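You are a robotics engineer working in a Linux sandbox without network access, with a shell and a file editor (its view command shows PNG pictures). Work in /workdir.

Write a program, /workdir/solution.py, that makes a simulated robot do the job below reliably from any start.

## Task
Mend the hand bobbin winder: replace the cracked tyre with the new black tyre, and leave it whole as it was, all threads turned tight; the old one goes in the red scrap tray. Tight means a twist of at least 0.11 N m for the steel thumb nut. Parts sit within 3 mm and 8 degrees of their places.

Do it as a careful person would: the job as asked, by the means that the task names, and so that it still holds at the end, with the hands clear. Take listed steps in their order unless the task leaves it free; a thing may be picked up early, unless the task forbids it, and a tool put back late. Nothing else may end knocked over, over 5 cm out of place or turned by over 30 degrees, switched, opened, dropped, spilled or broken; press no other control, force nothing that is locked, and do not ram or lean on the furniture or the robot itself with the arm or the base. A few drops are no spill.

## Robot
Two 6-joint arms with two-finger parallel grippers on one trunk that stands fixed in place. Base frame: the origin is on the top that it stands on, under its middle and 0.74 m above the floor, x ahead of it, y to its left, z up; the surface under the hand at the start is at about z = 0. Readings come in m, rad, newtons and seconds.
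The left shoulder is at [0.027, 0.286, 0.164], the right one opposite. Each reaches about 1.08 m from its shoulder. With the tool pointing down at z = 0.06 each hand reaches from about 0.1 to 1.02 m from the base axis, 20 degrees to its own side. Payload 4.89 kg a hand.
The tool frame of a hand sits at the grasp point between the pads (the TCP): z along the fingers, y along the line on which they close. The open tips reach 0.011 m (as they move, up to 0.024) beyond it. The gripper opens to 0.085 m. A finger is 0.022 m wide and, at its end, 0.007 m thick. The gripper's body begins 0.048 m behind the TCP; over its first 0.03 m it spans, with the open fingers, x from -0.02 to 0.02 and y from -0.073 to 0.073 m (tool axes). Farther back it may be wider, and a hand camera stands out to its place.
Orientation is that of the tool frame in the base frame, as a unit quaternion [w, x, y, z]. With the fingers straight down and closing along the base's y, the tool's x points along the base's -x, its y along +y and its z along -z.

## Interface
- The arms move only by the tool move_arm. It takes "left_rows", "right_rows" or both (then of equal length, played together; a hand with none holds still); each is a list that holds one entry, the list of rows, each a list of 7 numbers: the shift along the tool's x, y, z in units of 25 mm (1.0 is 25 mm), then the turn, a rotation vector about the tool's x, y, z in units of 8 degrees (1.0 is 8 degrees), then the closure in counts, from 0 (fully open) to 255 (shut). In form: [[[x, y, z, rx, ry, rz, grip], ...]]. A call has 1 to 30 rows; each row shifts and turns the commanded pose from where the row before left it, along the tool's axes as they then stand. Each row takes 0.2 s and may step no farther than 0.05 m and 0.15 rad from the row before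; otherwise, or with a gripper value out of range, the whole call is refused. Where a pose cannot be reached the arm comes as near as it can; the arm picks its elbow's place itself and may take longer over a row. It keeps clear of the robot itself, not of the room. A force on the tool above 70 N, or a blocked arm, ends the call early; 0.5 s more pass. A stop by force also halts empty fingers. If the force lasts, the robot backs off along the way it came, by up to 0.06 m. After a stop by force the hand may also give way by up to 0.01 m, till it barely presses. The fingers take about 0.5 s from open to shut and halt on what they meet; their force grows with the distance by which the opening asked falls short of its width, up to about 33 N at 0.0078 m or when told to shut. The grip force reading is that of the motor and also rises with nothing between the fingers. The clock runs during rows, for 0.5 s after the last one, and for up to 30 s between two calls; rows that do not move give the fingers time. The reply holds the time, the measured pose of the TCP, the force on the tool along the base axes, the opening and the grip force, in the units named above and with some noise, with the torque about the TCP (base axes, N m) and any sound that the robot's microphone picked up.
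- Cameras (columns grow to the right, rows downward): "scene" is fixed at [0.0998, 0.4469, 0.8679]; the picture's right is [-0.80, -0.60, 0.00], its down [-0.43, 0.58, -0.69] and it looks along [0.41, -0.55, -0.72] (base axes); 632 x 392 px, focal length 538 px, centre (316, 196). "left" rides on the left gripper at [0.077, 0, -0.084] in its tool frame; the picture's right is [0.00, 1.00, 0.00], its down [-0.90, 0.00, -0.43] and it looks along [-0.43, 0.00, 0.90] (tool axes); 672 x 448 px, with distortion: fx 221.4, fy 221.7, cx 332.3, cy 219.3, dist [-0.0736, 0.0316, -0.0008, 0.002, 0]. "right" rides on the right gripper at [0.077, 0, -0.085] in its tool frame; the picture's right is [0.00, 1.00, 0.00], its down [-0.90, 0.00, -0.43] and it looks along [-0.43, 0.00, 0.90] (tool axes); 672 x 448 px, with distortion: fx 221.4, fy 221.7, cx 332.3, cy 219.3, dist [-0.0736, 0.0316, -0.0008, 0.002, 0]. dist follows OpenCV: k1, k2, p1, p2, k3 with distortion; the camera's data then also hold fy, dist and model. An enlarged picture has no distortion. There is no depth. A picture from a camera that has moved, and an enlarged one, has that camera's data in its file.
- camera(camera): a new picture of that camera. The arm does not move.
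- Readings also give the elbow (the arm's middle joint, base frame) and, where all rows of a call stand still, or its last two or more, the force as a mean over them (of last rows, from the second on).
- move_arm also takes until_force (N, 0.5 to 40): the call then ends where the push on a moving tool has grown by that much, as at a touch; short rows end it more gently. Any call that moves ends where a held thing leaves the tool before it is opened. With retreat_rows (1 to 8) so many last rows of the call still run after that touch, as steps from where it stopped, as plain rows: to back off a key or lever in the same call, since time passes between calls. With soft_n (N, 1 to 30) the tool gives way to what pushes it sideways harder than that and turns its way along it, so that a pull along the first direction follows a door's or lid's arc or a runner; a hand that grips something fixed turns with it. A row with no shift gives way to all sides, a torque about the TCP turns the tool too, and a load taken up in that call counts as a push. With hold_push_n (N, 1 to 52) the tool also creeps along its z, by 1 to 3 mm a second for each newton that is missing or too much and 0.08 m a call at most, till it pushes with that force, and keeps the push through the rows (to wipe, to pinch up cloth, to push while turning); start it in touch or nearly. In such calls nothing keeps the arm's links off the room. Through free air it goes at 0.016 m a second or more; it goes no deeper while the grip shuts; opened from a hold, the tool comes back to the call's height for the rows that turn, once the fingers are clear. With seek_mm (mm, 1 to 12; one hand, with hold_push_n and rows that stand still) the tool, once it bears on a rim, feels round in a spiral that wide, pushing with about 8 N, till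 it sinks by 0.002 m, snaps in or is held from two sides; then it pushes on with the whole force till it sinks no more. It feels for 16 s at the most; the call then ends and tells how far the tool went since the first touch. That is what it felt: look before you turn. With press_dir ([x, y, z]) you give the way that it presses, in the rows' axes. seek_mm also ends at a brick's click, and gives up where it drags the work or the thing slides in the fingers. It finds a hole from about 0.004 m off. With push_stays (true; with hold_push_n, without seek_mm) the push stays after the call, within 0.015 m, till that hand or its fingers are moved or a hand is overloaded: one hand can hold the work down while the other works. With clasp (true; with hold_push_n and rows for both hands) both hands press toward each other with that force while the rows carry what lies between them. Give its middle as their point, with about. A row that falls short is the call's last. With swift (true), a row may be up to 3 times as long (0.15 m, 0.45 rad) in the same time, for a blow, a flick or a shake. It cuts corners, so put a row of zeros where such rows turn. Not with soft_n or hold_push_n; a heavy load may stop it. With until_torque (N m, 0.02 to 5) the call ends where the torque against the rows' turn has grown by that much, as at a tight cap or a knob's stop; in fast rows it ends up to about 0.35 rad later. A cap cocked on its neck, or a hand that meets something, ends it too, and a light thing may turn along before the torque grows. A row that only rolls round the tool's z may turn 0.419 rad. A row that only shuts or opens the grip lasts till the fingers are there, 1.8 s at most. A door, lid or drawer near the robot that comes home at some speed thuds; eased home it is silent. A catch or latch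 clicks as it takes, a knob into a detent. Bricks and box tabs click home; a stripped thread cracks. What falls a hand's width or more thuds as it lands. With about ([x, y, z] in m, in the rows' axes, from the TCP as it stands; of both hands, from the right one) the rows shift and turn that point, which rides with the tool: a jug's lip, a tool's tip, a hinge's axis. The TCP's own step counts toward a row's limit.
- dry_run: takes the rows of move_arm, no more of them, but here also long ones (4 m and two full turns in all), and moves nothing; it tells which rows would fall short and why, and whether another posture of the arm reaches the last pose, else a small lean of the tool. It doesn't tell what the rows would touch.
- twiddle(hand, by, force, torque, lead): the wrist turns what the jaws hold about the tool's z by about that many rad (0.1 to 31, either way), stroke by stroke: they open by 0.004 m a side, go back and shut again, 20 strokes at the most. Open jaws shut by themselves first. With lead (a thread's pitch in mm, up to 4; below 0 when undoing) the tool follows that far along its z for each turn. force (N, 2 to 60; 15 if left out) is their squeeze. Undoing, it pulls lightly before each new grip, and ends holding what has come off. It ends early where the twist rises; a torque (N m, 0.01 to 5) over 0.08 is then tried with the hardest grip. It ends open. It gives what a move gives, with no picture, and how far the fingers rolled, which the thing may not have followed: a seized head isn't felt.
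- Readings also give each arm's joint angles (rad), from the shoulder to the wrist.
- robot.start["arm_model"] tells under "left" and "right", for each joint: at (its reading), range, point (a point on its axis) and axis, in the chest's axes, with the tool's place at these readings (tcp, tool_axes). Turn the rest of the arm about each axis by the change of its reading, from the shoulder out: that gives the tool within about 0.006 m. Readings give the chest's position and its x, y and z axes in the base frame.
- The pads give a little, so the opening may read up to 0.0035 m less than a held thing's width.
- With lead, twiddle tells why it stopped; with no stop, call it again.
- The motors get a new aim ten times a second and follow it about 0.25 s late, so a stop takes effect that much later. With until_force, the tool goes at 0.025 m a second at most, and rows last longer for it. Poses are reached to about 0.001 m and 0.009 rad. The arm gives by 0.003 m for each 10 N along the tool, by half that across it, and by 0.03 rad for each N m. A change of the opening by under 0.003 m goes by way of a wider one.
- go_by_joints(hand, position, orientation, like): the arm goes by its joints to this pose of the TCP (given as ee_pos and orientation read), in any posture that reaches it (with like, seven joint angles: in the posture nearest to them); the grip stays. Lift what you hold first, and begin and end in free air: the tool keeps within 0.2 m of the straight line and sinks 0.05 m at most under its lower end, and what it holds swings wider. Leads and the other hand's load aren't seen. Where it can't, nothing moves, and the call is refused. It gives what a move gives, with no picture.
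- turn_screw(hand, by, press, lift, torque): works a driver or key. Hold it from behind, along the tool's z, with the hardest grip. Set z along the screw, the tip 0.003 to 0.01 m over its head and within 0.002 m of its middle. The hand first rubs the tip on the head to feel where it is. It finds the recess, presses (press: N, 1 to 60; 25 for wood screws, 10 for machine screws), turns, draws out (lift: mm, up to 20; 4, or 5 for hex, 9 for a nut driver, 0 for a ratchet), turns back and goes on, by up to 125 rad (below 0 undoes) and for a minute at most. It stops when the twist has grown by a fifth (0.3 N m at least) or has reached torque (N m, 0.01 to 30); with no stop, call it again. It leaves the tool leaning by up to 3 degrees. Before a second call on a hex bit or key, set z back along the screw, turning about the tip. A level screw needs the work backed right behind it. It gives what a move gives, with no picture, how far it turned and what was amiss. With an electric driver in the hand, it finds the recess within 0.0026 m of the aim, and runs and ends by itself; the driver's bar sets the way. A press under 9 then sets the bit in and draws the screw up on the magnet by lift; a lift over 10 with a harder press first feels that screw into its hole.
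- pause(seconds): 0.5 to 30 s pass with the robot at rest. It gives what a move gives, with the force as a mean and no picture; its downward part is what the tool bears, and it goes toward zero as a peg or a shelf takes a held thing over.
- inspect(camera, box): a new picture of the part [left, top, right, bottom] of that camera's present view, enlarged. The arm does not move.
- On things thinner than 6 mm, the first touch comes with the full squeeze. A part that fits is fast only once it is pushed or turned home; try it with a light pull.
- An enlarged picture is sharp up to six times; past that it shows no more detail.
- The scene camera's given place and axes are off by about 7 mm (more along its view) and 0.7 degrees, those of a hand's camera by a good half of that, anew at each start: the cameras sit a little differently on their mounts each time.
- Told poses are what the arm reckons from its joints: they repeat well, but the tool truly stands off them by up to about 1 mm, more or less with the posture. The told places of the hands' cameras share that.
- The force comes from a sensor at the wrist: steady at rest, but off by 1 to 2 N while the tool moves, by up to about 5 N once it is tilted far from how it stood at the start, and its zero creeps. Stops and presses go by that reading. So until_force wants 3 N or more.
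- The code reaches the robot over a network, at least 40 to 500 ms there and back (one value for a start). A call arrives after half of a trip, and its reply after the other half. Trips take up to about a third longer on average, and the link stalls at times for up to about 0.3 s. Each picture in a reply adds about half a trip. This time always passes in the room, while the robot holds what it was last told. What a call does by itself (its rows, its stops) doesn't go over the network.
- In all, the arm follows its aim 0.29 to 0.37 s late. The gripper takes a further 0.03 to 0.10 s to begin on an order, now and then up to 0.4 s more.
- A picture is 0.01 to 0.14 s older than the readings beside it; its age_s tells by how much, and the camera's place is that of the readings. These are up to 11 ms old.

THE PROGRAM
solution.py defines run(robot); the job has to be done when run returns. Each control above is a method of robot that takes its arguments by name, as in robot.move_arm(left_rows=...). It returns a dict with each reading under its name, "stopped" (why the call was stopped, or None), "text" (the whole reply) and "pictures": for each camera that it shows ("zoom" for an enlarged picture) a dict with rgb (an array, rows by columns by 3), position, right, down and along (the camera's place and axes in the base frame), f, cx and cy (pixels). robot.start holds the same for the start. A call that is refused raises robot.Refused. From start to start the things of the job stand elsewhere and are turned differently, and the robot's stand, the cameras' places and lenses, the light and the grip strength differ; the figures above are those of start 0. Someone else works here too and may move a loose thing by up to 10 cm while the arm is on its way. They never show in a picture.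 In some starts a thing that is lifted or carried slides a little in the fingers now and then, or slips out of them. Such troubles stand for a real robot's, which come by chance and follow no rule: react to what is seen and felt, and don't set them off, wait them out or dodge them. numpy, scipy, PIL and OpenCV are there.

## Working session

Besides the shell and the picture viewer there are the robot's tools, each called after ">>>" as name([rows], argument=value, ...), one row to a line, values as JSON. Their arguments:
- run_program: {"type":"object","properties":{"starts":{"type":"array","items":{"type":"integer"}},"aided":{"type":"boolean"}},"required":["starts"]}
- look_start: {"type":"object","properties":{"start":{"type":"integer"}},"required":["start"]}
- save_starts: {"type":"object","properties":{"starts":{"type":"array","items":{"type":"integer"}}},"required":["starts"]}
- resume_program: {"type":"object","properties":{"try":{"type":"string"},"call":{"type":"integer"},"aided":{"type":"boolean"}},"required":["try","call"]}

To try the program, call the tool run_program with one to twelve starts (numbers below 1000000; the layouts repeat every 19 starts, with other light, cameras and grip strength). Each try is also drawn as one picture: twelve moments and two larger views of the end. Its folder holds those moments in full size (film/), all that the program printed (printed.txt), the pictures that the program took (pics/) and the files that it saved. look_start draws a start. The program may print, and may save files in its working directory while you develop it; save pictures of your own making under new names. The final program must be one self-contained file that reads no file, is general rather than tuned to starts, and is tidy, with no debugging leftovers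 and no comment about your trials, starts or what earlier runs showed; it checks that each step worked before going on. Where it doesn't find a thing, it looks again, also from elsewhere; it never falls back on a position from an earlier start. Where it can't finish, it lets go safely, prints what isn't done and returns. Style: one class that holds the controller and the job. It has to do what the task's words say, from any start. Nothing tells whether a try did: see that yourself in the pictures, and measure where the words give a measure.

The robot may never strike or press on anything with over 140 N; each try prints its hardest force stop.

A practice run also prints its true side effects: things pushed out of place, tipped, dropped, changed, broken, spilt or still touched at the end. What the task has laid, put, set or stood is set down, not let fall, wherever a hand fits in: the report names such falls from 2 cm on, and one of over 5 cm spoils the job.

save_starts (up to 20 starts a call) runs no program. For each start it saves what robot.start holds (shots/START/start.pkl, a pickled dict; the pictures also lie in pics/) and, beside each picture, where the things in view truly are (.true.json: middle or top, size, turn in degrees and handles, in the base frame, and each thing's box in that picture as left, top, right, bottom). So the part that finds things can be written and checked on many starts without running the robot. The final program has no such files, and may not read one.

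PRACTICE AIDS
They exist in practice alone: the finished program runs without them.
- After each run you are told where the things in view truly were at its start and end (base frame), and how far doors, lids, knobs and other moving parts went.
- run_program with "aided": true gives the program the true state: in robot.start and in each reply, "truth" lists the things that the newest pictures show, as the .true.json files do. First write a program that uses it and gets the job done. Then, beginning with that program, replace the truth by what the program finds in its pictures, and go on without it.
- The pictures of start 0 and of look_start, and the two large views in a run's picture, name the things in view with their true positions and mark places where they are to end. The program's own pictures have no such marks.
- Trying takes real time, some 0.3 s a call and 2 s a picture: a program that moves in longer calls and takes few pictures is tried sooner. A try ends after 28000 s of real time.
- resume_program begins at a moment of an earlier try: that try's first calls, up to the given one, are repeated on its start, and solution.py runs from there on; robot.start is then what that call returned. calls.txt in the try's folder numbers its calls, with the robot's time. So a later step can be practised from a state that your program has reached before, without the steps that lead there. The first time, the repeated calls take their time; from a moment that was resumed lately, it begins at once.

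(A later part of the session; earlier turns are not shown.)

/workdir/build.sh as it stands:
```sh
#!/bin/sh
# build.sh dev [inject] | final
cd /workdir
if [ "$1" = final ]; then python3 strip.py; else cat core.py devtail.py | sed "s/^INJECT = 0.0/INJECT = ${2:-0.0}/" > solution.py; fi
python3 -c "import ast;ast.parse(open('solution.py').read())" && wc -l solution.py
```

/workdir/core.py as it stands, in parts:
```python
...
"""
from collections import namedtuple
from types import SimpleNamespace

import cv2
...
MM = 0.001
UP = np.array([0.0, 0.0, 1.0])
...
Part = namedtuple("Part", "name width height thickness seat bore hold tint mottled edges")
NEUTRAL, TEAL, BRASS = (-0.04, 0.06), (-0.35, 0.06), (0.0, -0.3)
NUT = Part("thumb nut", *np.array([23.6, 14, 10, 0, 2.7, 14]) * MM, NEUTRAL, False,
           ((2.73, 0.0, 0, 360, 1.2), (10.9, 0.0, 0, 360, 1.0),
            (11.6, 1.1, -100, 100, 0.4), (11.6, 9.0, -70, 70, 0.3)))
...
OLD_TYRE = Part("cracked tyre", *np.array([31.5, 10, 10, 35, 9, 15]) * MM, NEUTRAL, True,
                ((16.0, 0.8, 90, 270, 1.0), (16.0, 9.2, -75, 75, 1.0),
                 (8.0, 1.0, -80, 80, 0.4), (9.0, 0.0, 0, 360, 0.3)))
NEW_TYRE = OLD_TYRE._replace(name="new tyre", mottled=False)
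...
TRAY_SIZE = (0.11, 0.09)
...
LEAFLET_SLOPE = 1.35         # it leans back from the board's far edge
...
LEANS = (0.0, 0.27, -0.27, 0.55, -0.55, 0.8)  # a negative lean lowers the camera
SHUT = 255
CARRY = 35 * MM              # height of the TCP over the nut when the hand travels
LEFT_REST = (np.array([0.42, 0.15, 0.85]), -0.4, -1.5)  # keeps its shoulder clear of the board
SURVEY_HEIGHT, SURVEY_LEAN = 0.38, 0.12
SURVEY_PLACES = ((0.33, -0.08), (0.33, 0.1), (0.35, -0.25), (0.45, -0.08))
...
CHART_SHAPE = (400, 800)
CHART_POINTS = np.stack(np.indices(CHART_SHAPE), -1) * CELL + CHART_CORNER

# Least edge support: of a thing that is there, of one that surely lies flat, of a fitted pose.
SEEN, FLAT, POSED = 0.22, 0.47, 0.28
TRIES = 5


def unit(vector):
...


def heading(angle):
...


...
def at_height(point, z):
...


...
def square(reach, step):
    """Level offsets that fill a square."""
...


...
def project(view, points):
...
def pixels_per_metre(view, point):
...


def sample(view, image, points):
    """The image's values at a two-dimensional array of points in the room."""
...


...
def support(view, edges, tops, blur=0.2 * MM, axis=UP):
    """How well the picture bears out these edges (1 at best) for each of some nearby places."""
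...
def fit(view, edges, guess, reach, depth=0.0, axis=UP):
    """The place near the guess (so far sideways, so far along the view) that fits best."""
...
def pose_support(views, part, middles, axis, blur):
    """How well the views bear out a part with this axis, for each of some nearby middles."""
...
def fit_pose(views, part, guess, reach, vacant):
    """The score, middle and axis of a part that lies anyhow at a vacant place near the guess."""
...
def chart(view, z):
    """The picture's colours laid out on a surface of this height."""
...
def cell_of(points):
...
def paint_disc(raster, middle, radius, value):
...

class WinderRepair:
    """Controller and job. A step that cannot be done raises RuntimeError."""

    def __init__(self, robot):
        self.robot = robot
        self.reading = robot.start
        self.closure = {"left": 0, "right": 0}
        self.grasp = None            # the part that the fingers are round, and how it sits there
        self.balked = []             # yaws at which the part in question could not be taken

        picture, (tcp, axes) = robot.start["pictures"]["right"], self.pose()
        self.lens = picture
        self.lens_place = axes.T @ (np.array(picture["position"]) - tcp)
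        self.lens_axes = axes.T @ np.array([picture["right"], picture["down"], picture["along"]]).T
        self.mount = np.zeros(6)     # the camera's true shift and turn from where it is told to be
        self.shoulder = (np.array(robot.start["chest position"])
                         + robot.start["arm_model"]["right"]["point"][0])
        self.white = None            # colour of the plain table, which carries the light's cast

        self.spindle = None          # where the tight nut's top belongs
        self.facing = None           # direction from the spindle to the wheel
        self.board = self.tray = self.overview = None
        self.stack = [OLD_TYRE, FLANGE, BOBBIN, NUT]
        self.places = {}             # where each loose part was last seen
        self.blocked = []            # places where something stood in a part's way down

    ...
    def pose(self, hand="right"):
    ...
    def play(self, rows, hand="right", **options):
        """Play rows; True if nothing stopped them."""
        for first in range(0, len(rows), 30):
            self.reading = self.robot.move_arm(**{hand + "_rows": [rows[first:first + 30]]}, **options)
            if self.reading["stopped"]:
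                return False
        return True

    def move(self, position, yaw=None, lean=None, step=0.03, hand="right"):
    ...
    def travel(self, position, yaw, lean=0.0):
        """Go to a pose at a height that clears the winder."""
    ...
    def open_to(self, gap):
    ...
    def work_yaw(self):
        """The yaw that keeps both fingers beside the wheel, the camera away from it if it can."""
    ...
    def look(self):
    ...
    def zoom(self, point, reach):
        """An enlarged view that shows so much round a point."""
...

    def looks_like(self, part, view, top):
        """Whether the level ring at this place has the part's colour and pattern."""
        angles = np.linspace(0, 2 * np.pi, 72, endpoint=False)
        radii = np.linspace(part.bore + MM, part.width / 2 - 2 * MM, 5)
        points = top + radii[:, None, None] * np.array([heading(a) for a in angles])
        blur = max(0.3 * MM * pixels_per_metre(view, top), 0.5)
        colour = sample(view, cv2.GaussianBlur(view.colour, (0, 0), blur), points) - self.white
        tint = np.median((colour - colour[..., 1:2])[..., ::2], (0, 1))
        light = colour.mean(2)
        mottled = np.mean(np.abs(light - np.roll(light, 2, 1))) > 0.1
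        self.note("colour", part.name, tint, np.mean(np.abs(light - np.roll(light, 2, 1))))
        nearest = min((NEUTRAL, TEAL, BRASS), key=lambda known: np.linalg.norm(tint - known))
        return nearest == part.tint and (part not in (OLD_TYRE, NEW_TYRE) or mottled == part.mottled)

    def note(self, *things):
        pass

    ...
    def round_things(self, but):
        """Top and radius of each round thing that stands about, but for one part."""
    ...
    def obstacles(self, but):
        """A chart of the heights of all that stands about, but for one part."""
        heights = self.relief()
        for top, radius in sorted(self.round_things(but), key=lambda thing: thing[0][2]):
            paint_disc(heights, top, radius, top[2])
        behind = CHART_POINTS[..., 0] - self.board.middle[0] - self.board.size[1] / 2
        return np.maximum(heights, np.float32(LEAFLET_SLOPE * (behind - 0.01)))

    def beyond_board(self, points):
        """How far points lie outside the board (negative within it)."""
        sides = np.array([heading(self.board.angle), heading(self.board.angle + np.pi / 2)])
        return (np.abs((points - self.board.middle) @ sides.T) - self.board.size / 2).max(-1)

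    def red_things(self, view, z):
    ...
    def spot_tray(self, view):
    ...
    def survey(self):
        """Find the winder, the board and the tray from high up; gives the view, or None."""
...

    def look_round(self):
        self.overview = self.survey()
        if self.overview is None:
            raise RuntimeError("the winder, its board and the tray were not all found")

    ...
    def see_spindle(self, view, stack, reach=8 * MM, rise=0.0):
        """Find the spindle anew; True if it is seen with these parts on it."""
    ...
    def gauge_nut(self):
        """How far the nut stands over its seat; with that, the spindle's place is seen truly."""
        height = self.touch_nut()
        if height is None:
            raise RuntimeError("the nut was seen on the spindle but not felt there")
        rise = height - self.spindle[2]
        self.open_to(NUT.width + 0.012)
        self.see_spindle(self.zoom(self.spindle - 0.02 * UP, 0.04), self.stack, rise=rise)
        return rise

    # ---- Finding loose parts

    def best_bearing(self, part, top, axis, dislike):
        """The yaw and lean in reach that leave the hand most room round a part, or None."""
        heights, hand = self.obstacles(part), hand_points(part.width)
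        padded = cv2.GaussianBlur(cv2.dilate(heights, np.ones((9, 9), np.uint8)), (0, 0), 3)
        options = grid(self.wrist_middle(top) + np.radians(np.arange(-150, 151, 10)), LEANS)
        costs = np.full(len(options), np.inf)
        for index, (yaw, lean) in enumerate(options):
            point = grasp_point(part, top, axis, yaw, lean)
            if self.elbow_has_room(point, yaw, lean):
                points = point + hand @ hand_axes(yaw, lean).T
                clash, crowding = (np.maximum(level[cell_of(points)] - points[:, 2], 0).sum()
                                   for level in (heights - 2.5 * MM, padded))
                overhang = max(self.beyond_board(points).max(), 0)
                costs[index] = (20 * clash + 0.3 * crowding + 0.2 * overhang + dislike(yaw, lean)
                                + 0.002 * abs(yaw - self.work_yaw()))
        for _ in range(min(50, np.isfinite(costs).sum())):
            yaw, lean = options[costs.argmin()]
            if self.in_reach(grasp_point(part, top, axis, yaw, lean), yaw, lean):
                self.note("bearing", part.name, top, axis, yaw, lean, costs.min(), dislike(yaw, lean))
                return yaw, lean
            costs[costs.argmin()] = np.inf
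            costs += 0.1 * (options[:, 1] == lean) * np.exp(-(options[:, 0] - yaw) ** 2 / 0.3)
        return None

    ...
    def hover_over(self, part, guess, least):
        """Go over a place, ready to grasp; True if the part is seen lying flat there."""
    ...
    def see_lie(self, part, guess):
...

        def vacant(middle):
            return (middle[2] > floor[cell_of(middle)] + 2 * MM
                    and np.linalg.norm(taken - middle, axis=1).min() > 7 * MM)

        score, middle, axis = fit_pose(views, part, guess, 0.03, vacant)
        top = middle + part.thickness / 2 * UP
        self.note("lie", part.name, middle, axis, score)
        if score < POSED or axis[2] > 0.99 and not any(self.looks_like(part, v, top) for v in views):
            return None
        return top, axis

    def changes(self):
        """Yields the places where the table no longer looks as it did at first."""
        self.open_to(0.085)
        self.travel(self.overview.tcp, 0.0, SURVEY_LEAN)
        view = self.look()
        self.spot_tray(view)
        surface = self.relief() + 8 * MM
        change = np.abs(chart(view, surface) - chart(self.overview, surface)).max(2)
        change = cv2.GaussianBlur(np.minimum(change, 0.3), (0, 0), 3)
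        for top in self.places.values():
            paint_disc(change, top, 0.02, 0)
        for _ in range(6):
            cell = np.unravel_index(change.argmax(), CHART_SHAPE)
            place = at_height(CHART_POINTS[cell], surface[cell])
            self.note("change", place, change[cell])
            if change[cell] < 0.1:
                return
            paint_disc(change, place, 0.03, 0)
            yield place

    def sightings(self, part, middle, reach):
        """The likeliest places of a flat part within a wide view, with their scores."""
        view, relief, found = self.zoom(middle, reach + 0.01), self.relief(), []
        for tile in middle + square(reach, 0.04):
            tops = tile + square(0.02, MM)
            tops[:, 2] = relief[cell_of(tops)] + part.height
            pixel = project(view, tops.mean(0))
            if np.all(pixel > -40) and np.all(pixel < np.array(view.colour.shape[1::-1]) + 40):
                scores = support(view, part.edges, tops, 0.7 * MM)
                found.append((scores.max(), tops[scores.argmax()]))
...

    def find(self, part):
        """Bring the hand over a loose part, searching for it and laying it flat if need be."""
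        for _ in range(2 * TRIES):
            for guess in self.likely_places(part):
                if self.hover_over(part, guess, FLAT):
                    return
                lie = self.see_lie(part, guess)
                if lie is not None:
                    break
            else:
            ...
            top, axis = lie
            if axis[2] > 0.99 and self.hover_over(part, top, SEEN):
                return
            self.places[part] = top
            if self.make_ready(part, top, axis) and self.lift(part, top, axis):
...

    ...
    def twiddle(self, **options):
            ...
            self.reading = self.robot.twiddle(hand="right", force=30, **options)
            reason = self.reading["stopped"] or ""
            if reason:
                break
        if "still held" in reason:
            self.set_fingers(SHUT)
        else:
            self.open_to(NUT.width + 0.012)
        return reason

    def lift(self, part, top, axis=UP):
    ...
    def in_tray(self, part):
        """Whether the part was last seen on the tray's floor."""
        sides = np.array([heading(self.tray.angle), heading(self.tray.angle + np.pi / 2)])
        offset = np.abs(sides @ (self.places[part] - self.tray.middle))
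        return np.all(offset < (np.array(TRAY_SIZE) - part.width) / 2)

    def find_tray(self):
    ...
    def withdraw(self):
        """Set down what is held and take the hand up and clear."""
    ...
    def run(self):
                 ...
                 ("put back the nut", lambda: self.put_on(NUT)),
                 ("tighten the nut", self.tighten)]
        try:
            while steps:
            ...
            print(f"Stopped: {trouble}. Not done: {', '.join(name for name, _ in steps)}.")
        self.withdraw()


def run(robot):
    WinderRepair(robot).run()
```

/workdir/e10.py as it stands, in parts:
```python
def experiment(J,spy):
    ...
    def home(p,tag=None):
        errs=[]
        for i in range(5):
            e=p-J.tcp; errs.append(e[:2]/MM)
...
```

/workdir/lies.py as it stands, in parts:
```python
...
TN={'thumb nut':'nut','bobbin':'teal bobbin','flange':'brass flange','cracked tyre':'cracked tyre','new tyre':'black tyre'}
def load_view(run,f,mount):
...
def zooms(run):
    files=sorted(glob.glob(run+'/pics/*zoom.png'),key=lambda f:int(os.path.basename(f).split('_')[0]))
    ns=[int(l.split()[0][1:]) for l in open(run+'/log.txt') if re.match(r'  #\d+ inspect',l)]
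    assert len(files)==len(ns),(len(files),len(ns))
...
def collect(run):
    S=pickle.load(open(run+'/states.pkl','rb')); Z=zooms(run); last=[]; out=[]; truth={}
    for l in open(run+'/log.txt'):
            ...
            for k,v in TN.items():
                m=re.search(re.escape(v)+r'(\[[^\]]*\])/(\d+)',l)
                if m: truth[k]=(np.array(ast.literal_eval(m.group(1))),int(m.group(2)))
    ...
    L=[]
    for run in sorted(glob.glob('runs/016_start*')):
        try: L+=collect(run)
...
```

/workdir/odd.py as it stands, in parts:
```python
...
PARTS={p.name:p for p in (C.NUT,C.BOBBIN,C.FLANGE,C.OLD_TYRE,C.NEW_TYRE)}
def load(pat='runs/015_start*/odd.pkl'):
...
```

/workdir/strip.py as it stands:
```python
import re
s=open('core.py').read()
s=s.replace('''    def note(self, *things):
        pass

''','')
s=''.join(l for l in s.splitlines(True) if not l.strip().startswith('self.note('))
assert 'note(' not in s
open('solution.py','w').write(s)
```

```bash
cd /workdir && cp core.py core_v4.py && python3 - <<'E'
import re
s=open('core.py').read()
def rep(a,b,n=1):
    global s
    assert s.count(a)==n,(s.count(a),a)
    s=s.replace(a,b)

rep('''from collections import namedtuple
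''','''from collections import namedtuple
from contextlib import suppress
''')
rep('''NEUTRAL, TEAL, BRASS = (-0.04, 0.06), (-0.35, 0.06), (0.0, -0.3)
''','''NEUTRAL, TEAL, BRASS = (-0.04, 0.06), (-0.35, 0.06), (0.0, -0.3)
TINTS = (NEUTRAL, TEAL, BRASS, (0.4, 0.03), (-0.2, -0.06))  # the last two are the winder's
''')
rep('''SHUT = 255
''','''SHUT, WIDE = 255, 0.09       # a closure, and a gap that opens the fingers fully
''')
rep('''# Least edge support: of a thing that is there, of one that surely lies flat, of a fitted pose.
SEEN, FLAT, POSED = 0.22, 0.47, 0.28
TRIES = 5
''','''# Least edge support: of a thing that is there, of one that surely lies flat, of a fitted pose.
SEEN, FLAT, POSED = 0.22, 0.47, 0.28
TRIES = 5
KNOCKS = 3                   # so many hard stops end the work
''')
rep('''        self.balked = []             # yaws at which the part in question could not be taken
''','''        self.balked = []             # yaws at which the part in question could not be taken
        self.knocks = 0
''')
rep('''            if self.reading["stopped"]:
                return False
        return True
''','''            reason = self.reading["stopped"] or ""
            if "its limit" in reason or "blocked" in reason:
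                self.knocks += 1
                if self.knocks == KNOCKS:
                    raise RuntimeError("the arm keeps running into something")
            if reason:
                return False
        return True
''')
old=s[s.index('    def looks_like('):s.index('    def note(')]
rep(old,'''    def looks_like(self, part, view, centre, axis=UP):
        """Whether the ring at this place has the part's colour and, if level, its pattern."""
        one = unit(np.cross(axis, (0.3, 0.5, 0.1)))
        ways = [np.cos(angle) * one + np.sin(angle) * np.cross(axis, one)
                for angle in np.radians(np.arange(0, 360, 5))]
        points = centre + np.linspace(part.bore + MM, part.width / 2 - 2 * MM, 5)[:, None, None] * ways
        blur = max(0.3 * MM * pixels_per_metre(view, centre), 0.5)
        colour = sample(view, cv2.GaussianBlur(view.colour, (0, 0), blur), points) - self.white
        tint = np.median((colour - colour[..., 1:2])[..., ::2], (0, 1))
        light = colour.mean(2)
        mottled = np.mean(np.abs(light - np.roll(light, 2, 1))) > 0.1
        self.note("colour", part.name, tint, np.mean(np.abs(light - np.roll(light, 2, 1))))
        if part in (OLD_TYRE, NEW_TYRE) and axis[2] == 1 and mottled != part.mottled:
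            return False
        return min(TINTS, key=lambda known: np.linalg.norm(tint - known)) == part.tint

''')
rep('''        behind = CHART_POINTS[..., 0] - self.board.middle[0] - self.board.size[1] / 2
        return np.maximum(heights, np.float32(LEAFLET_SLOPE * (behind - 0.01)))
''','''        return np.maximum(heights, np.float32(LEAFLET_SLOPE * (self.behind_board(CHART_POINTS) - 0.01)))

    def behind_board(self, points):
        return points[..., 0] - self.board.middle[0] - self.board.size[1] / 2
''')
rep('''        sides = np.array([heading(self.board.angle), heading(self.board.angle + np.pi / 2)])
        return (np.abs((points - self.board.middle) @ sides.T) - self.board.size / 2).max(-1)
''','''        return (offsets(self.board, points) - self.board.size / 2).max(-1)

    def in_work_area(self, points):
        """Whether points lie where the hand may search without meeting the things round about."""
        return (self.beyond_board(points) < 0.04) & (self.behind_board(points) < -5 * MM)
''')
rep('''        sides = np.array([heading(self.tray.angle), heading(self.tray.angle + np.pi / 2)])
        offset = np.abs(sides @ (self.places[part] - self.tray.middle))
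        return np.all(offset < (np.array(TRAY_SIZE) - part.width) / 2)
''','''        return np.all(offsets(self.tray, self.places[part]) < (np.array(TRAY_SIZE) - part.width) / 2)
''')
rep('''class WinderRepair:
''','''def offsets(box, points):
    """How far points lie from a box's middle, along it and across it."""
    sides = np.array([heading(box.angle), heading(box.angle + np.pi / 2)])
    return np.abs((points[..., :2] - box.middle[:2]) @ sides[:, :2].T)


class WinderRepair:
''')
rep('''    def look_round(self):
        self.overview = self.survey()
''','''    def look_round(self):
        self.open_to(WIDE)
        self.overview = self.survey()
''')
rep('''            self.mount = np.zeros(6)
            self.open_to(0.06)
            if attempt:
                self.look_round()
''','''            self.mount = np.zeros(6)
            if attempt:
                self.look_round()
            self.open_to(0.06)
''')
rep('''        rise = height - self.spindle[2]
        self.open_to(NUT.width + 0.012)
        self.see_spindle(self.zoom(self.spindle - 0.02 * UP, 0.04), self.stack, rise=rise)
        return rise
''','''        rise = height - self.spindle[2]
        self.open_to(NUT.width + 0.012)
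        view = self.zoom(self.spindle - 0.02 * UP, 0.04)
        top, score = fit(view, NUT.edges, self.spindle + rise * UP, 8 * MM)
        self.note("gauge", top, score, rise / MM)
        if score > 0.7 * SEEN:
            self.spindle = top - rise * UP
        return rise
''')
rep('''                overhang = max(self.beyond_board(points).max(), 0)
                costs[index] = (20 * clash + 0.3 * crowding + 0.2 * overhang + dislike(yaw, lean)
                                + 0.002 * abs(yaw - self.work_yaw()))
''','''                overhang = max(self.beyond_board(points).max(), 0)
                if clash < 0.1:
                    costs[index] = (20 * clash + 0.3 * crowding + 0.2 * overhang + dislike(yaw, lean)
                                    + 0.002 * abs(yaw - self.work_yaw()))
''')
old=s[s.index('        def vacant(middle):'):s.index('    def find(self, part):')]
rep(old,'''        def vacant(middle):
            return (middle[2] > floor[cell_of(middle)] + 2 * MM and self.in_work_area(middle)
                    and np.linalg.norm(taken - middle, axis=1).min() > 7 * MM)

        score, middle, axis = fit_pose(views, part, guess, 0.03, vacant)
        top = middle + part.thickness / 2 * UP
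        ring = (top, UP) if axis[2] > 0.99 else (middle, axis)
        agreeing = [view for view in views if self.looks_like(part, view, *ring)]
        weakest = min(pose_support([view], part, middle[None], axis, 0.3 * MM)[0] for view in views)
        self.note("lie", part.name, middle, axis, score, weakest, len(agreeing))
        return (top, axis) if score > POSED and weakest > SEEN and len(agreeing) > 1 else None

    def changes(self, part):
        """Yields the places where something stands out that was not there at first."""
        self.open_to(WIDE)
        self.travel(self.overview.tcp, 0.0, SURVEY_LEAN)
        view = self.look()
        self.spot_tray(view)
        surface = self.relief() + 8 * MM
        change = np.abs(chart(view, surface) - chart(self.overview, surface)).max(2)
        for top, radius in self.round_things(part) + [(self.spindle, NUT.width / 2)]:
            parallax = (top - view.eye) * (top[2] - surface[cell_of(top)]) / (view.eye[2] - top[2])
            paint_disc(change, top + parallax, radius + 4 * MM, 0)
        change = np.minimum(change, 0.4)
        change = cv2.GaussianBlur(change, (0, 0), 3) - cv2.GaussianBlur(change, (0, 0), 10)
        change *= self.in_work_area(CHART_POINTS)
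        for _ in range(4):
            cell = np.unravel_index(change.argmax(), CHART_SHAPE)
            place = at_height(CHART_POINTS[cell], surface[cell])
            self.note("change", place, change[cell])
            if change[cell] < 0.05:
                return
            paint_disc(change, place, 0.025, 0)
            yield place

    def sightings(self, part, middle, reach):
        """The likeliest places of a flat part within a wide view, with their scores."""
        view, relief, found = self.zoom(middle, reach + 0.01), self.relief(), []
        for tile in middle + square(reach, 0.04):
            tops = tile + square(0.02, MM)
            tops[:, 2] = relief[cell_of(tops)] + part.height
            pixel = project(view, tops.mean(0))
            if np.all(pixel > -40) and np.all(pixel < np.array(view.colour.shape[1::-1]) + 40):
                scores = support(view, part.edges, tops, 0.7 * MM) * self.in_work_area(tops)
                found.append((scores.max(), tops[scores.argmax()]))
        return found

    def scan(self, part, shift, least, tried):
        """Search the board from high up, so far along it; yields new places worth a close look."""
        along = heading(self.board.angle)
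        stand = self.board.middle + shift * along
        stand[0] = max(stand[0] + 0.05, SURVEY_PLACES[0][0])
        self.open_to(WIDE)
        self.travel(at_height(stand, SURVEY_HEIGHT - 0.04), 0.0, SURVEY_LEAN)
        found = []
        for tile in (-0.25, 0.0, 0.25):
            found += self.sightings(part, at_height(self.board.middle + tile * along, self.board_z), 0.16)
        found.sort(key=lambda pair: -pair[0])
        self.note("sightings", part.name, [(round(s, 2), t.round(3)) for s, t in found[:4]])
        for score, top in found[:8]:
            if score > least and np.linalg.norm((np.array(tried) - top)[:, :2], axis=1).min() > 0.018:
                tried.append(top)
                yield top

    def likely_places(self, part):
        """Yields the places to look for a loose part, the likeliest first."""
        if part in self.places:
            yield self.places.pop(part)
        tried = [top for top, _ in self.round_things(part)]
        yield from self.scan(part, 0.0, 0.9 * FLAT, tried)
        if NUT not in self.stack:    # the work has begun, so the part may have fallen
            yield from self.changes(part)
            yield self.spindle - 0.02 * UP
        for shift in (0.12, -0.12):
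            yield from self.scan(part, shift, 0.6 * SEEN, tried)

''')
rep('''                 ("tighten the nut", self.tighten)]
''','''                 ("tighten the nut", self.tighten),
                 ("take the hand clear", self.withdraw)]
''')
rep('''        self.withdraw()


def run(robot):''','''            with suppress(RuntimeError, self.robot.Refused):
                self.withdraw()


def run(robot):''')
open('core.py','w').write(s)
E
cat > t23.py <<'E'
from lies import *
import odd
np.set_printoptions(precision=2,suppress=True)
D=pickle.load(open('D.pkl','rb'))
J=C.WinderRepair.__new__(C.WinderRepair)
for d in sorted(D,key=lambda d:(d['part'],d['true'])):
    part=PARTS[d['part']]; J.white=d['white']; views=[odd.view(v) for v in d['views']]; m,a=d['m'],d['a']
    notes=[]; J.note=lambda *x: notes.append(x[2])
    ring=(m+part.thickness/2*C.UP,C.UP) if a[2]>0.99 else (m,a)
    ag=[J.looks_like(part,v,*ring) for v in views]
    sc=[C.pose_support([v],part,m[None],a,0.0003)[0] for v in views]
    ok=np.mean(sc)>C.POSED and min(sc)>C.SEEN and sum(ag)>1
    print(f"{d['part'][:8]:8s} {'T' if d['true'] else 'f'} {d['tag']:13s} {np.mean(sc):.2f} {min(sc):.2f} {sum(ag)} {np.median(notes,0)} {'' if ok==d['true'] else 'WRONG'}")
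E
python3 t23.py > /tmp/o.txt; grep -c . /tmp/o.txt; grep WRONG /tmp/o.txt; echo; awk '$0~/ T /' /tmp/o.txt | awk '{k=$1; print}' | sort -k5 | awk 'NF' | grep -v " 3 \[" | head -20; echo; grep " f " /tmp/o.txt | grep " [23] \[" | head -30
```

```text
116


new tyre f start2@511    0.26 0.12 3 [-0.   -0.05] 
```

```bash
cd /workdir && grep " T " /tmp/o.txt | python3 -c "
import sys,re,numpy as np
R={}
for l in sys.stdin:
    m=re.search(r'(\S+) (\S+) (\d) \[(.*)\]',l); R.setdefault(l[:8],[]).append([float(m.group(1)),float(m.group(2)),*map(float,m.group(4).split())])
for k,v in R.items(): v=np.array(v); print(k,len(v),v.min(0),v.max(0))
"; grep " f " /tmp/o.txt | cut -c1-70 | head -50
cat > t24.py <<'E'
from lies import *
import odd,sys
np.set_printoptions(precision=3,suppress=True)
def cams(run):
    files=sorted(glob.glob(run+'/pics/*_right.png'),key=lambda f:int(os.path.basename(f).split('_')[0]))[1:]
    ns=[int(l.split()[0][1:]) for l in open(run+'/log.txt') if re.match(r'  #\d+ camera',l)]
    assert len(files)==len(ns),(len(files),len(ns))
    return dict(zip(ns,files))
tiles=[]
for run in sorted(glob.glob(sys.argv[1] if sys.argv[1:] else 'runs/016_start*')):
    S=pickle.load(open(run+'/states.pkl','rb')); Z=cams(run); lines=open(run+'/log.txt').read().split('\n'); seen=set()
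    for i,l in enumerate(lines):
        if re.match(r'  #\d+ camera',l) and ' change ' in lines[i+1]:
            n=int(l.split()[0][1:]); st=S[n]
            truth={}
            for k,v in TN.items():
                m=re.search(re.escape(v)+r'(\[[^\]]*\])/(\d+)',l)
                if m: truth[k]=(np.array(ast.literal_eval(m.group(1))),int(m.group(2)))
            lost=[k for k in TN if k not in st['places'] and k not in st['stack']]
            if len(lost)!=1 or lost[0] not in truth: print(run,n,'?',lost); continue
            key=(lost[0],tuple(np.round(truth[lost[0]][0],2)))
            if key in seen: continue
            seen.add(key)
            J=C.WinderRepair.__new__(C.WinderRepair); vars(J).update(st)
            J.places={PARTS[k]:v for k,v in st['places'].items()}; J.stack=[PARTS[k] for k in st['stack']]
            J.overview=odd.view(load_view(run,Z[min(Z)],st['mount'])); J.overview.tcp=0
            v=odd.view(load_view(run,Z[n],st['mount']))
            J.open_to=J.travel=J.spot_tray=lambda *a:None; J.look=lambda:v
            notes=[]; J.note=lambda *x: notes.append(x[1:])
            list(J.changes(PARTS[lost[0]])); T=truth[lost[0]]
            print(run[9:],n,lost[0],T[0],T[1],' '.join(f"{s:.2f}{'*' if np.linalg.norm((p-T[0])[:2])<0.015 else ''}@{np.linalg.norm((p-T[0])[:2])*1000:.0f}" for p,s in notes))
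E
python3 t24.py
```

```text
bobbin   12 [ 0.38  0.33 -1.    0.05] [ 0.54  0.48 -0.76  0.08]
cracked  12 [ 0.37  0.29 -0.02 -0.03] [0.49 0.47 0.02 0.02]
flange   12 [ 0.47  0.37  0.18 -0.89] [ 0.62  0.58  0.25 -0.75]
new tyre 11 [ 0.33  0.26 -0.06  0.04] [ 0.67  0.64 -0.02  0.09]
thumb nu 12 [ 0.32  0.27 -0.07  0.01] [ 0.51  0.5  -0.01  0.09]
bobbin   f start0@331    0.26 0.09 0 [0.64 0.03] 
bobbin   f start1@316    0.28 0.12 0 [-0.11 -0.12] 
bobbin   f start17@328   0.30 0.16 0 [-0.14  0.  ] 
bobbin   f start17@366   0.34 0.13 0 [0.68 0.05] 
bobbin   f start17@435   0.31 0.21 0 [-0.14 -0.  ] 
bobbin   f start17@473   0.33 0.11 0 [0.66 0.05] 
bobbin   f start17@510   0.30 0.12 0 [ 0.63 -0.04] 
bobbin   f start17@546   0.29 0.12 0 [ 0.65 -0.04] 
bobbin   f start17@583   0.27 0.13 0 [ 0.65 -0.03] 
bobbin   f start17@639   0.24 0.10 0 [-0.2  -0.04] 
bobbin   f start17@688   0.27 0.04 0 [-0.2  -0.03] 
bobbin   f start17@761   0.27 0.12 0 [0.69 0.05] 
bobbin   f start17@837   0.25 0.12 0 [0.69 0.06] 
bobbin   f start17@887   0.25 0.12 0 [-0.17 -0.04] 
bobbin   f start17@962   0.25 0.03 0 [ 0.35 -0.02] 
bobbin   f start17@987   0.29 0.12 0 [0.58 0.07] 
bobbin   f start17@1025  0.32 0.11 0 [0.7  0.05] 
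bobbin   f start17@1067  0.28 0.11 0 [ 0.65 -0.03] 
bobbin   f start17@1100  0.27 0.07 0 [-0.22 -0.06] 
bobbin   f start17@1127  0.25 0.07 0 [-0.   -0.03] 
bobbin   f start17@1153  0.25 0.13 0 [-0.19 -0.01] 
bobbin   f start17@1259  0.30 0.13 0 [0.59 0.07] 
bobbin   f start17@1296  0.33 0.09 0 [0.63 0.06] 
bobbin   f start17@1336  0.27 0.09 0 [-0.15  0.03] 
bobbin   f start17@1371  0.25 0.13 0 [0.7  0.06] 
bobbin   f start17@1476  0.25 0.07 0 [-0.18 -0.05] 
bobbin   f start17@1503  0.30 0.17 0 [-0.16  0.01] 
bobbin   f start17@1551  0.26 0.09 0 [-0.14 -0.04] 
bobbin   f start17@1586  0.27 0.07 0 [-0.22 -0.06] 
bobbin   f start17@1638  0.26 0.16 0 [-0.19 -0.01] 
bobbin   f start17@1694  0.25 0.08 0 [-0.19 -0.05] 
bobbin   f start17@1722  0.27 0.13 0 [0.33 0.02] 
bobbin   f start17@1748  0.30 0.17 0 [0.56 0.07] 
bobbin   f start17@1783  0.32 0.11 0 [0.71 0.04] 
bobbin   f start17@1823  0.28 0.11 0 [ 0.65 -0.02] 
bobbin   f start17@1859  0.24 0.14 0 [0.75 0.05] 
bobbin   f start17@1886  0.25 0.16 0 [-0.18 -0.01] 
bobbin   f start17@1993  0.26 0.06 0 [ 0.4  -0.01] 
bobbin   f start17@2020  0.29 0.19 0 [0.55 0.07] 
bobbin   f start17@2057  0.32 0.10 0 [0.71 0.03] 
bobbin   f start17@2092  0.29 0.11 0 [ 0.63 -0.03] 
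bobbin   f start17@2126  0.25 0.14 0 [0.73 0.05] 
bobbin   f start17@2150  0.26 0.19 0 [-0.19 -0.01] 
bobbin   f start17@2231  0.24 0.07 0 [-0.19 -0.04] 
bobbin   f start17@2258  0.27 0.11 0 [0.35 0.01] 
bobbin   f start17@2286  0.29 0.13 0 [0.59 0.06] 
bobbin   f start9@2176   0.29 0.27 0 [-0.04 -0.04] 
bobbin   f start9@2220   0.33 0.30 0 [-0.04 -0.05] 
flange   f start0@987    0.29 0.14 0 [0.64 0.04] 
flange   f start0@1027   0.26 0.07 0 [0.62 0.03] 
start0 72 bobbin [ 0.312 -0.155  0.015] 0 0.25*@2 0.11@326 0.09@383 0.08@48
start0 121 flange [ 0.387 -0.091  0.031] 0 0.23*@3 0.09@237 0.08@47 0.07@291
start0 157 cracked tyre [0.45  0.232 0.025] 90 0.17*@8 0.11@302 0.09@151 0.08@531
start0 228 cracked tyre [0.397 0.233 0.018] 180 0.21*@9 0.11@162 0.09@389 0.09@292
start0 381 flange [ 0.431 -0.155  0.013] 0 0.25*@5 0.18@136 0.14@375 0.12@273
start1 72 bobbin [ 0.379 -0.106  0.015] 0 0.19*@2 0.07@179 0.06@56 0.05@77
start1 121 flange [ 0.308 -0.017  0.031] 0 0.25*@2 0.10@303 0.09@327 0.08@164
start1 153 flange [ 0.271 -0.08   0.013] 0 0.17*@1 0.09@225 0.09@235 0.08@152
start1 199 flange [ 0.227 -0.047  0.013] 0 0.11@270 0.08*@3 0.08@144 0.06@268
start1 496 cracked tyre [0.35  0.125 0.058] 23 0.20@28 0.18@15 0.14@299 0.11@276
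start1 637 cracked tyre [0.389 0.166 0.014] 0 0.20*@1 0.13@321 0.12@25 0.11@128
start1 783 new tyre [ 0.275 -0.101  0.02 ] 23 0.23@118 0.17*@9 0.14@373 0.13@209
start17 80 bobbin [ 0.285 -0.294  0.015] 180 0.26*@4 0.11@239 0.08@153 0.06@186
start17 140 bobbin [ 0.285 -0.295  0.015] 180 0.26*@3 0.18@122 0.18@93 0.17@239
start17 369 bobbin [ 0.27  -0.273  0.015] 180 0.26*@2 0.20@69 0.19@117 0.18@149
start2 125 new tyre [0.307 0.047 0.041] 38 0.24@93 0.24*@6 0.17@271 0.07@112
start2 174 new tyre [0.304 0.022 0.032] 0 0.22@69 0.18@298 0.17*@6 0.11@18
start3 118 cracked tyre [0.416 0.137 0.018] 0 0.17*@5 0.11@370 0.11@383 0.11@106
start3 177 cracked tyre [0.407 0.142 0.018] 0 0.18*@9 0.15@71 0.15@66 0.15@52
start9 80 bobbin [ 0.321 -0.135  0.015] 0 0.25*@3 0.06@219 0.06@335 0.05@377
start9 115 flange [ 0.196 -0.105  0.013] 180 0.18*@3 0.07@221 0.05@334 0.05@500
start9 277 cracked tyre [0.298 0.052 0.051] 11 0.20*@2 0.08@219 0.08@193 0.07@164
start9 675 cracked tyre [0.286 0.235 0.018] 180 0.21*@7 0.08@60 0.06@50 0.06@152
start9 940 new tyre [ 0.283 -0.209  0.014] 0 0.24*@1 0.19@113 0.14@425 0.07@414
start9 1061 new tyre [ 0.28  -0.127  0.022] 36 0.22*@4 0.22@173 0.15@343 0.07@162
start9 1224 flange [ 0.225 -0.13   0.013] 180 0.23@150 0.17*@2 0.15@352 0.06@427
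start9 1316 bobbin [ 0.296 -0.071  0.033] 0 0.19*@5 0.18@230 0.13@287 0.05@185
start9 1556 thumb nut [ 0.275 -0.129  0.016] 0 0.24@169 0.21*@3 0.15@345 0.07@340
start9 1659 thumb nut [ 0.275 -0.073  0.034] 0 0.24@219 0.24*@3 0.15@289 0.06@491
```

```bash
cd /workdir && sed -i 's/        for _ in range(4):\n            cell/XX/' core.py && python3 - <<'E'
s=open('/workdir/core.py').read()
a='''        for _ in range(4):
            cell = np.unravel_index'''
assert a in s
s=s.replace(a,a.replace('range(4)','range(5)'))
open('/workdir/core.py','w').write(s)
E
grep -n "INJECT" runs/016_start17/log.txt; awk 'NR>=95 && NR<=175' runs/016_start17/log.txt | grep -v "inspect\|camera" | cut -c1-170
```

```text
94:INJECT bobbin row 3/6
494:INJECT bobbin row 1/3
  #74 move_arm t=299.1 n=12 p=[0.2617, -0.2564, 0.1139] j7=-1.407 F=[0.2, 1.1, -0.7] Tz=-0.01 gap=0.0
  #75 move_arm t=300.4 n=1 p=[0.2617, -0.2564, 0.1139] j7=-1.407 F=[0.2, 1.1, -0.6] Tz=0.0 gap=0.0328
  #76 move_arm t=302.4 n=6 p=[0.3218, -0.1379, 0.1154] j7=-1.079 F=[0.5, -0.3, -0.2] Tz=-0.01 gap=0.0328
302s spindle [cracked tyre flange bobbin] [0.3212, -0.137, 0.0804] 0.051 0.000
302s spindle [cracked tyre flange] [0.3211, -0.1372, 0.0804] 0.404 0.000
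  #78 move_arm t=304.3 n=1 p=[0.3217, -0.1381, 0.1154] j7=-1.079 F=[0.0, 0.1, -0.4] Tz=-0.01 gap=0.0844
  #79 move_arm t=307.8 n=13 p=[0.3286, -0.0796, 0.3809] j7=0.548 F=[0.1, -0.1, -0.6] Tz=0.0 gap=0.0844
308s change [0.324, -0.142, 0.0369] 0.294
  #81 move_arm t=309.6 n=1 p=[0.3287, -0.0796, 0.3808] j7=0.548 F=[0.1, 0.2, -0.9] Tz=0.0 gap=0.0351
  #82 dry 'every row is in reach'
310s bearing bobbin [0.324, -0.142, 0.0369] [0.0, 0.0, 1.0] 1.676 0.000 0.066 0.000
  #83 move_arm t=313.3 n=13 p=[0.3241, -0.1428, 0.1157] j7=-1.223 F=[-0.1, 0.7, 0.1] Tz=-0.02 gap=0.0351
313s part bobbin [0.3196, -0.1408, 0.0404] 0.171
  #85 move_arm t=315.2 n=1 p=[0.324, -0.1429, 0.1157] j7=-1.222 F=[-0.3, 0.5, 0.0] Tz=-0.03 gap=0.0452
  #86 dry 'every row is in reach'
315s bearing bobbin [0.324, -0.142, 0.1009] [0.0, 0.0, 1.0] -0.418 0.000 0.008 0.004
  #87 move_arm t=319.6 n=16 p=[0.324, -0.142, 0.1153] j7=0.871 F=[0.2, -0.1, -0.1] Tz=0.0 gap=0.0452
  #89 dry 'every row is in reach'
320s bearing bobbin [0.324, -0.142, 0.1009] [0.0, 0.0, 1.0] 1.327 0.000 0.004 0.004
  #90 move_arm t=323.9 n=14 p=[0.324, -0.1419, 0.1152] j7=-0.873 F=[0.4, 0.3, -0.8] Tz=0.02 gap=0.0452
  #92 dry 'every row is in reach'
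324s bearing bobbin [0.324, -0.142, 0.1009] [0.0, 0.0, 1.0] 2.898 0.000 0.005 0.002
  #93 move_arm t=327.9 n=13 p=[0.324, -0.1419, 0.1149] j7=-2.443 F=[0.1, 0.4, -0.5] Tz=-0.02 gap=0.0452
328s lie bobbin [0.3021, -0.1219, 0.0403] [0.37, 0.93, 0.06] 0.296
  #95 move_arm t=334.9 n=1 p=[0.324, -0.1419, 0.1149] j7=-2.443 F=[0.2, 0.7, -0.4] Tz=0.01 gap=0.0351
  #96 dry 'every row is in reach'
335s bearing bobbin [0.3021, -0.1219, 0.0461] [0.37, 0.93, 0.06] 2.801 0.000 0.752 0.511
  #97 move_arm t=336.4 n=2 p=[0.3019, -0.1215, 0.1157] j7=-2.265 F=[0.2, 0.0, -0.1] Tz=0.02 gap=0.0351
  #98 move_arm t=337.6 n=2 p=[0.3019, -0.1217, 0.1169] j7=-2.269 F=[0.2, 0.2, -0.8] Tz=-0.02 gap=0.0351
  #99 move_arm t=338.9 n=2 p=[0.3023, -0.1224, 0.1118] j7=-2.271 F=[0.4, 0.3, 0.2] Tz=0.01 gap=0.0351
  #100 move_arm t=342.5 n=13 p=[0.3027, -0.122, 0.0652] j7=-2.271 F=[-0.1, 0.0, 1.2] Tz=0.0 gap=0.0351 STOP stopped in row 13 (right hand): touch
342s round bobbin [0.62, -0.12, 4.63] 0.011 -0.001
  #101 move_arm t=343.7 n=1 p=[0.3038, -0.1185, 0.0686] j7=-2.264 F=[1.0, 10.8, 6.1] Tz=-0.07 gap=0.0092
  #102 move_arm t=345.0 n=11 p=[0.303, -0.1201, 0.0689] j7=-2.267 F=[-2.0, -4.3, 1.1] Tz=0.02 gap=0.0092 STOP stopped in row 3 (right hand): touch
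  #103 move_arm t=346.9 n=1 p=[0.3029, -0.1201, 0.0688] j7=-2.265 F=[0.2, 0.3, -0.7] Tz=-0.01 gap=0.0349
  #104 dry 'every row is in reach'
347s bearing bobbin [0.3021, -0.1219, 0.0461] [0.0, 0.0, 1.0] 2.103 -0.270 0.169 0.116
  #105 move_arm t=348.6 n=3 p=[0.3036, -0.1193, 0.1158] j7=-2.265 F=[0.0, 0.2, -0.7] Tz=-0.01 gap=0.0349
  #106 move_arm t=350.9 n=7 p=[0.3037, -0.1243, 0.115] j7=-1.763 F=[0.1, 0.0, 0.1] Tz=-0.01 gap=0.0349
351s part bobbin [0.3179, -0.1378, 0.0404] 0.167
  #108 move_arm t=352.8 n=1 p=[0.3037, -0.1243, 0.1149] j7=-1.763 F=[0.5, 0.0, 0.2] Tz=0.01 gap=0.0448
  #109 dry 'every row is in reach'
353s bearing bobbin [0.3021, -0.1219, 0.1009] [0.0, 0.0, 1.0] -0.340 0.000 0.007 0.004
  #110 move_arm t=357.7 n=19 p=[0.3018, -0.1221, 0.115] j7=0.867 F=[0.4, 0.2, -0.4] Tz=0.01 gap=0.0448
  #112 dry 'every row is in reach'
358s bearing bobbin [0.3021, -0.1219, 0.1009] [0.0, 0.0, 1.0] 1.405 0.000 0.004 0.004
  #113 move_arm t=362.0 n=14 p=[0.3019, -0.1218, 0.115] j7=-0.867 F=[0.5, 0.0, -0.3] Tz=-0.01 gap=0.0448
  #115 dry 'every row is in reach'
362s bearing bobbin [0.3021, -0.1219, 0.1009] [0.0, 0.0, 1.0] 2.976 0.000 0.005 0.002
  #116 move_arm t=366.1 n=13 p=[0.3018, -0.1217, 0.1155] j7=-2.44 F=[0.8, -0.2, -0.3] Tz=-0.01 gap=0.0448
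366s lie bobbin [0.2816, -0.1084, 0.0373] [0.8173, 0.5318, 0.222] 0.336
  #118 move_arm t=371.7 n=1 p=[0.3018, -0.1217, 0.1155] j7=-2.44 F=[0.5, -0.3, -0.7] Tz=-0.01 gap=0.0349
  #119 dry 'every row is in reach'
372s bearing bobbin [0.2816, -0.1084, 0.043] [0.8173, 0.5318, 0.222] 0.769 0.800 0.254 0.233
  #120 move_arm t=376.5 n=18 p=[0.2924, -0.0983, 0.1155] j7=-0.082 F=[1.1, -0.1, -1.2] Tz=-0.05 gap=0.0349
  #121 move_arm t=377.7 n=2 p=[0.2924, -0.0982, 0.1155] j7=-0.084 F=[0.8, 0.1, -1.3] Tz=-0.02 gap=0.0349
  #122 move_arm t=379.0 n=2 p=[0.2923, -0.0983, 0.1133] j7=-0.075 F=[1.2, 0.1, -1.1] Tz=-0.04 gap=0.0349
  #123 move_arm t=382.4 n=16 p=[0.2923, -0.0983, 0.0694] j7=-0.075 F=[1.0, -0.1, 0.1] Tz=-0.09 gap=0.0349 STOP stopped in row 14 (right hand): touch heard=pop
382s round bobbin [0.17, -0.1, 16.65] 0.020 -0.538
  #124 dry 'every row is in reach'
382s bearing bobbin [0.2816, -0.1084, 0.043] [0.0, 0.0, 1.0] 1.467 -0.270 0.206 0.117
  #125 move_arm t=384.1 n=3 p=[0.2919, -0.0987, 0.1164] j7=-0.084 F=[0.7, 0.4, -1.6] Tz=0.0 gap=0.0349 heard=snap
  #126 move_arm t=387.2 n=11 p=[0.2815, -0.1112, 0.1147] j7=-1.03 F=[0.7, 0.3, 0.1] Tz=0.01 gap=0.0349
387s part bobbin [0.3054, -0.1264, 0.0404] 0.108
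  #128 move_arm t=389.2 n=1 p=[0.2815, -0.1112, 0.1146] j7=-1.028 F=[-0.1, 0.1, 0.1] Tz=-0.01 gap=0.0448
  #129 dry 'every row is in reach'
389s bearing bobbin [0.2816, -0.1084, 0.1009] [0.0, 0.0, 1.0] -0.278 0.000 0.007 0.004
  #130 move_arm t=393.2 n=14 p=[0.2811, -0.1087, 0.1147] j7=0.874 F=[0.1, -0.3, -0.4] Tz=-0.01 gap=0.0448
  #132 dry 'every row is in reach'
```

```bash
cd /workdir && python3 - <<'E'
s=open('core.py').read()
a='''            if axis[2] > 0.99 and self.hover_over(part, top, SEEN):
                return
'''
assert a in s
s=s.replace(a,'''            if (axis[2] > 0.99 and self.hover_over(part, top, SEEN)
                    and abs(self.places[part][2] - top[2]) < 4 * MM):
                return
''')
open('core.py','w').write(s)
E
./build.sh dev 0.5
```

```text
1222 solution.py
```

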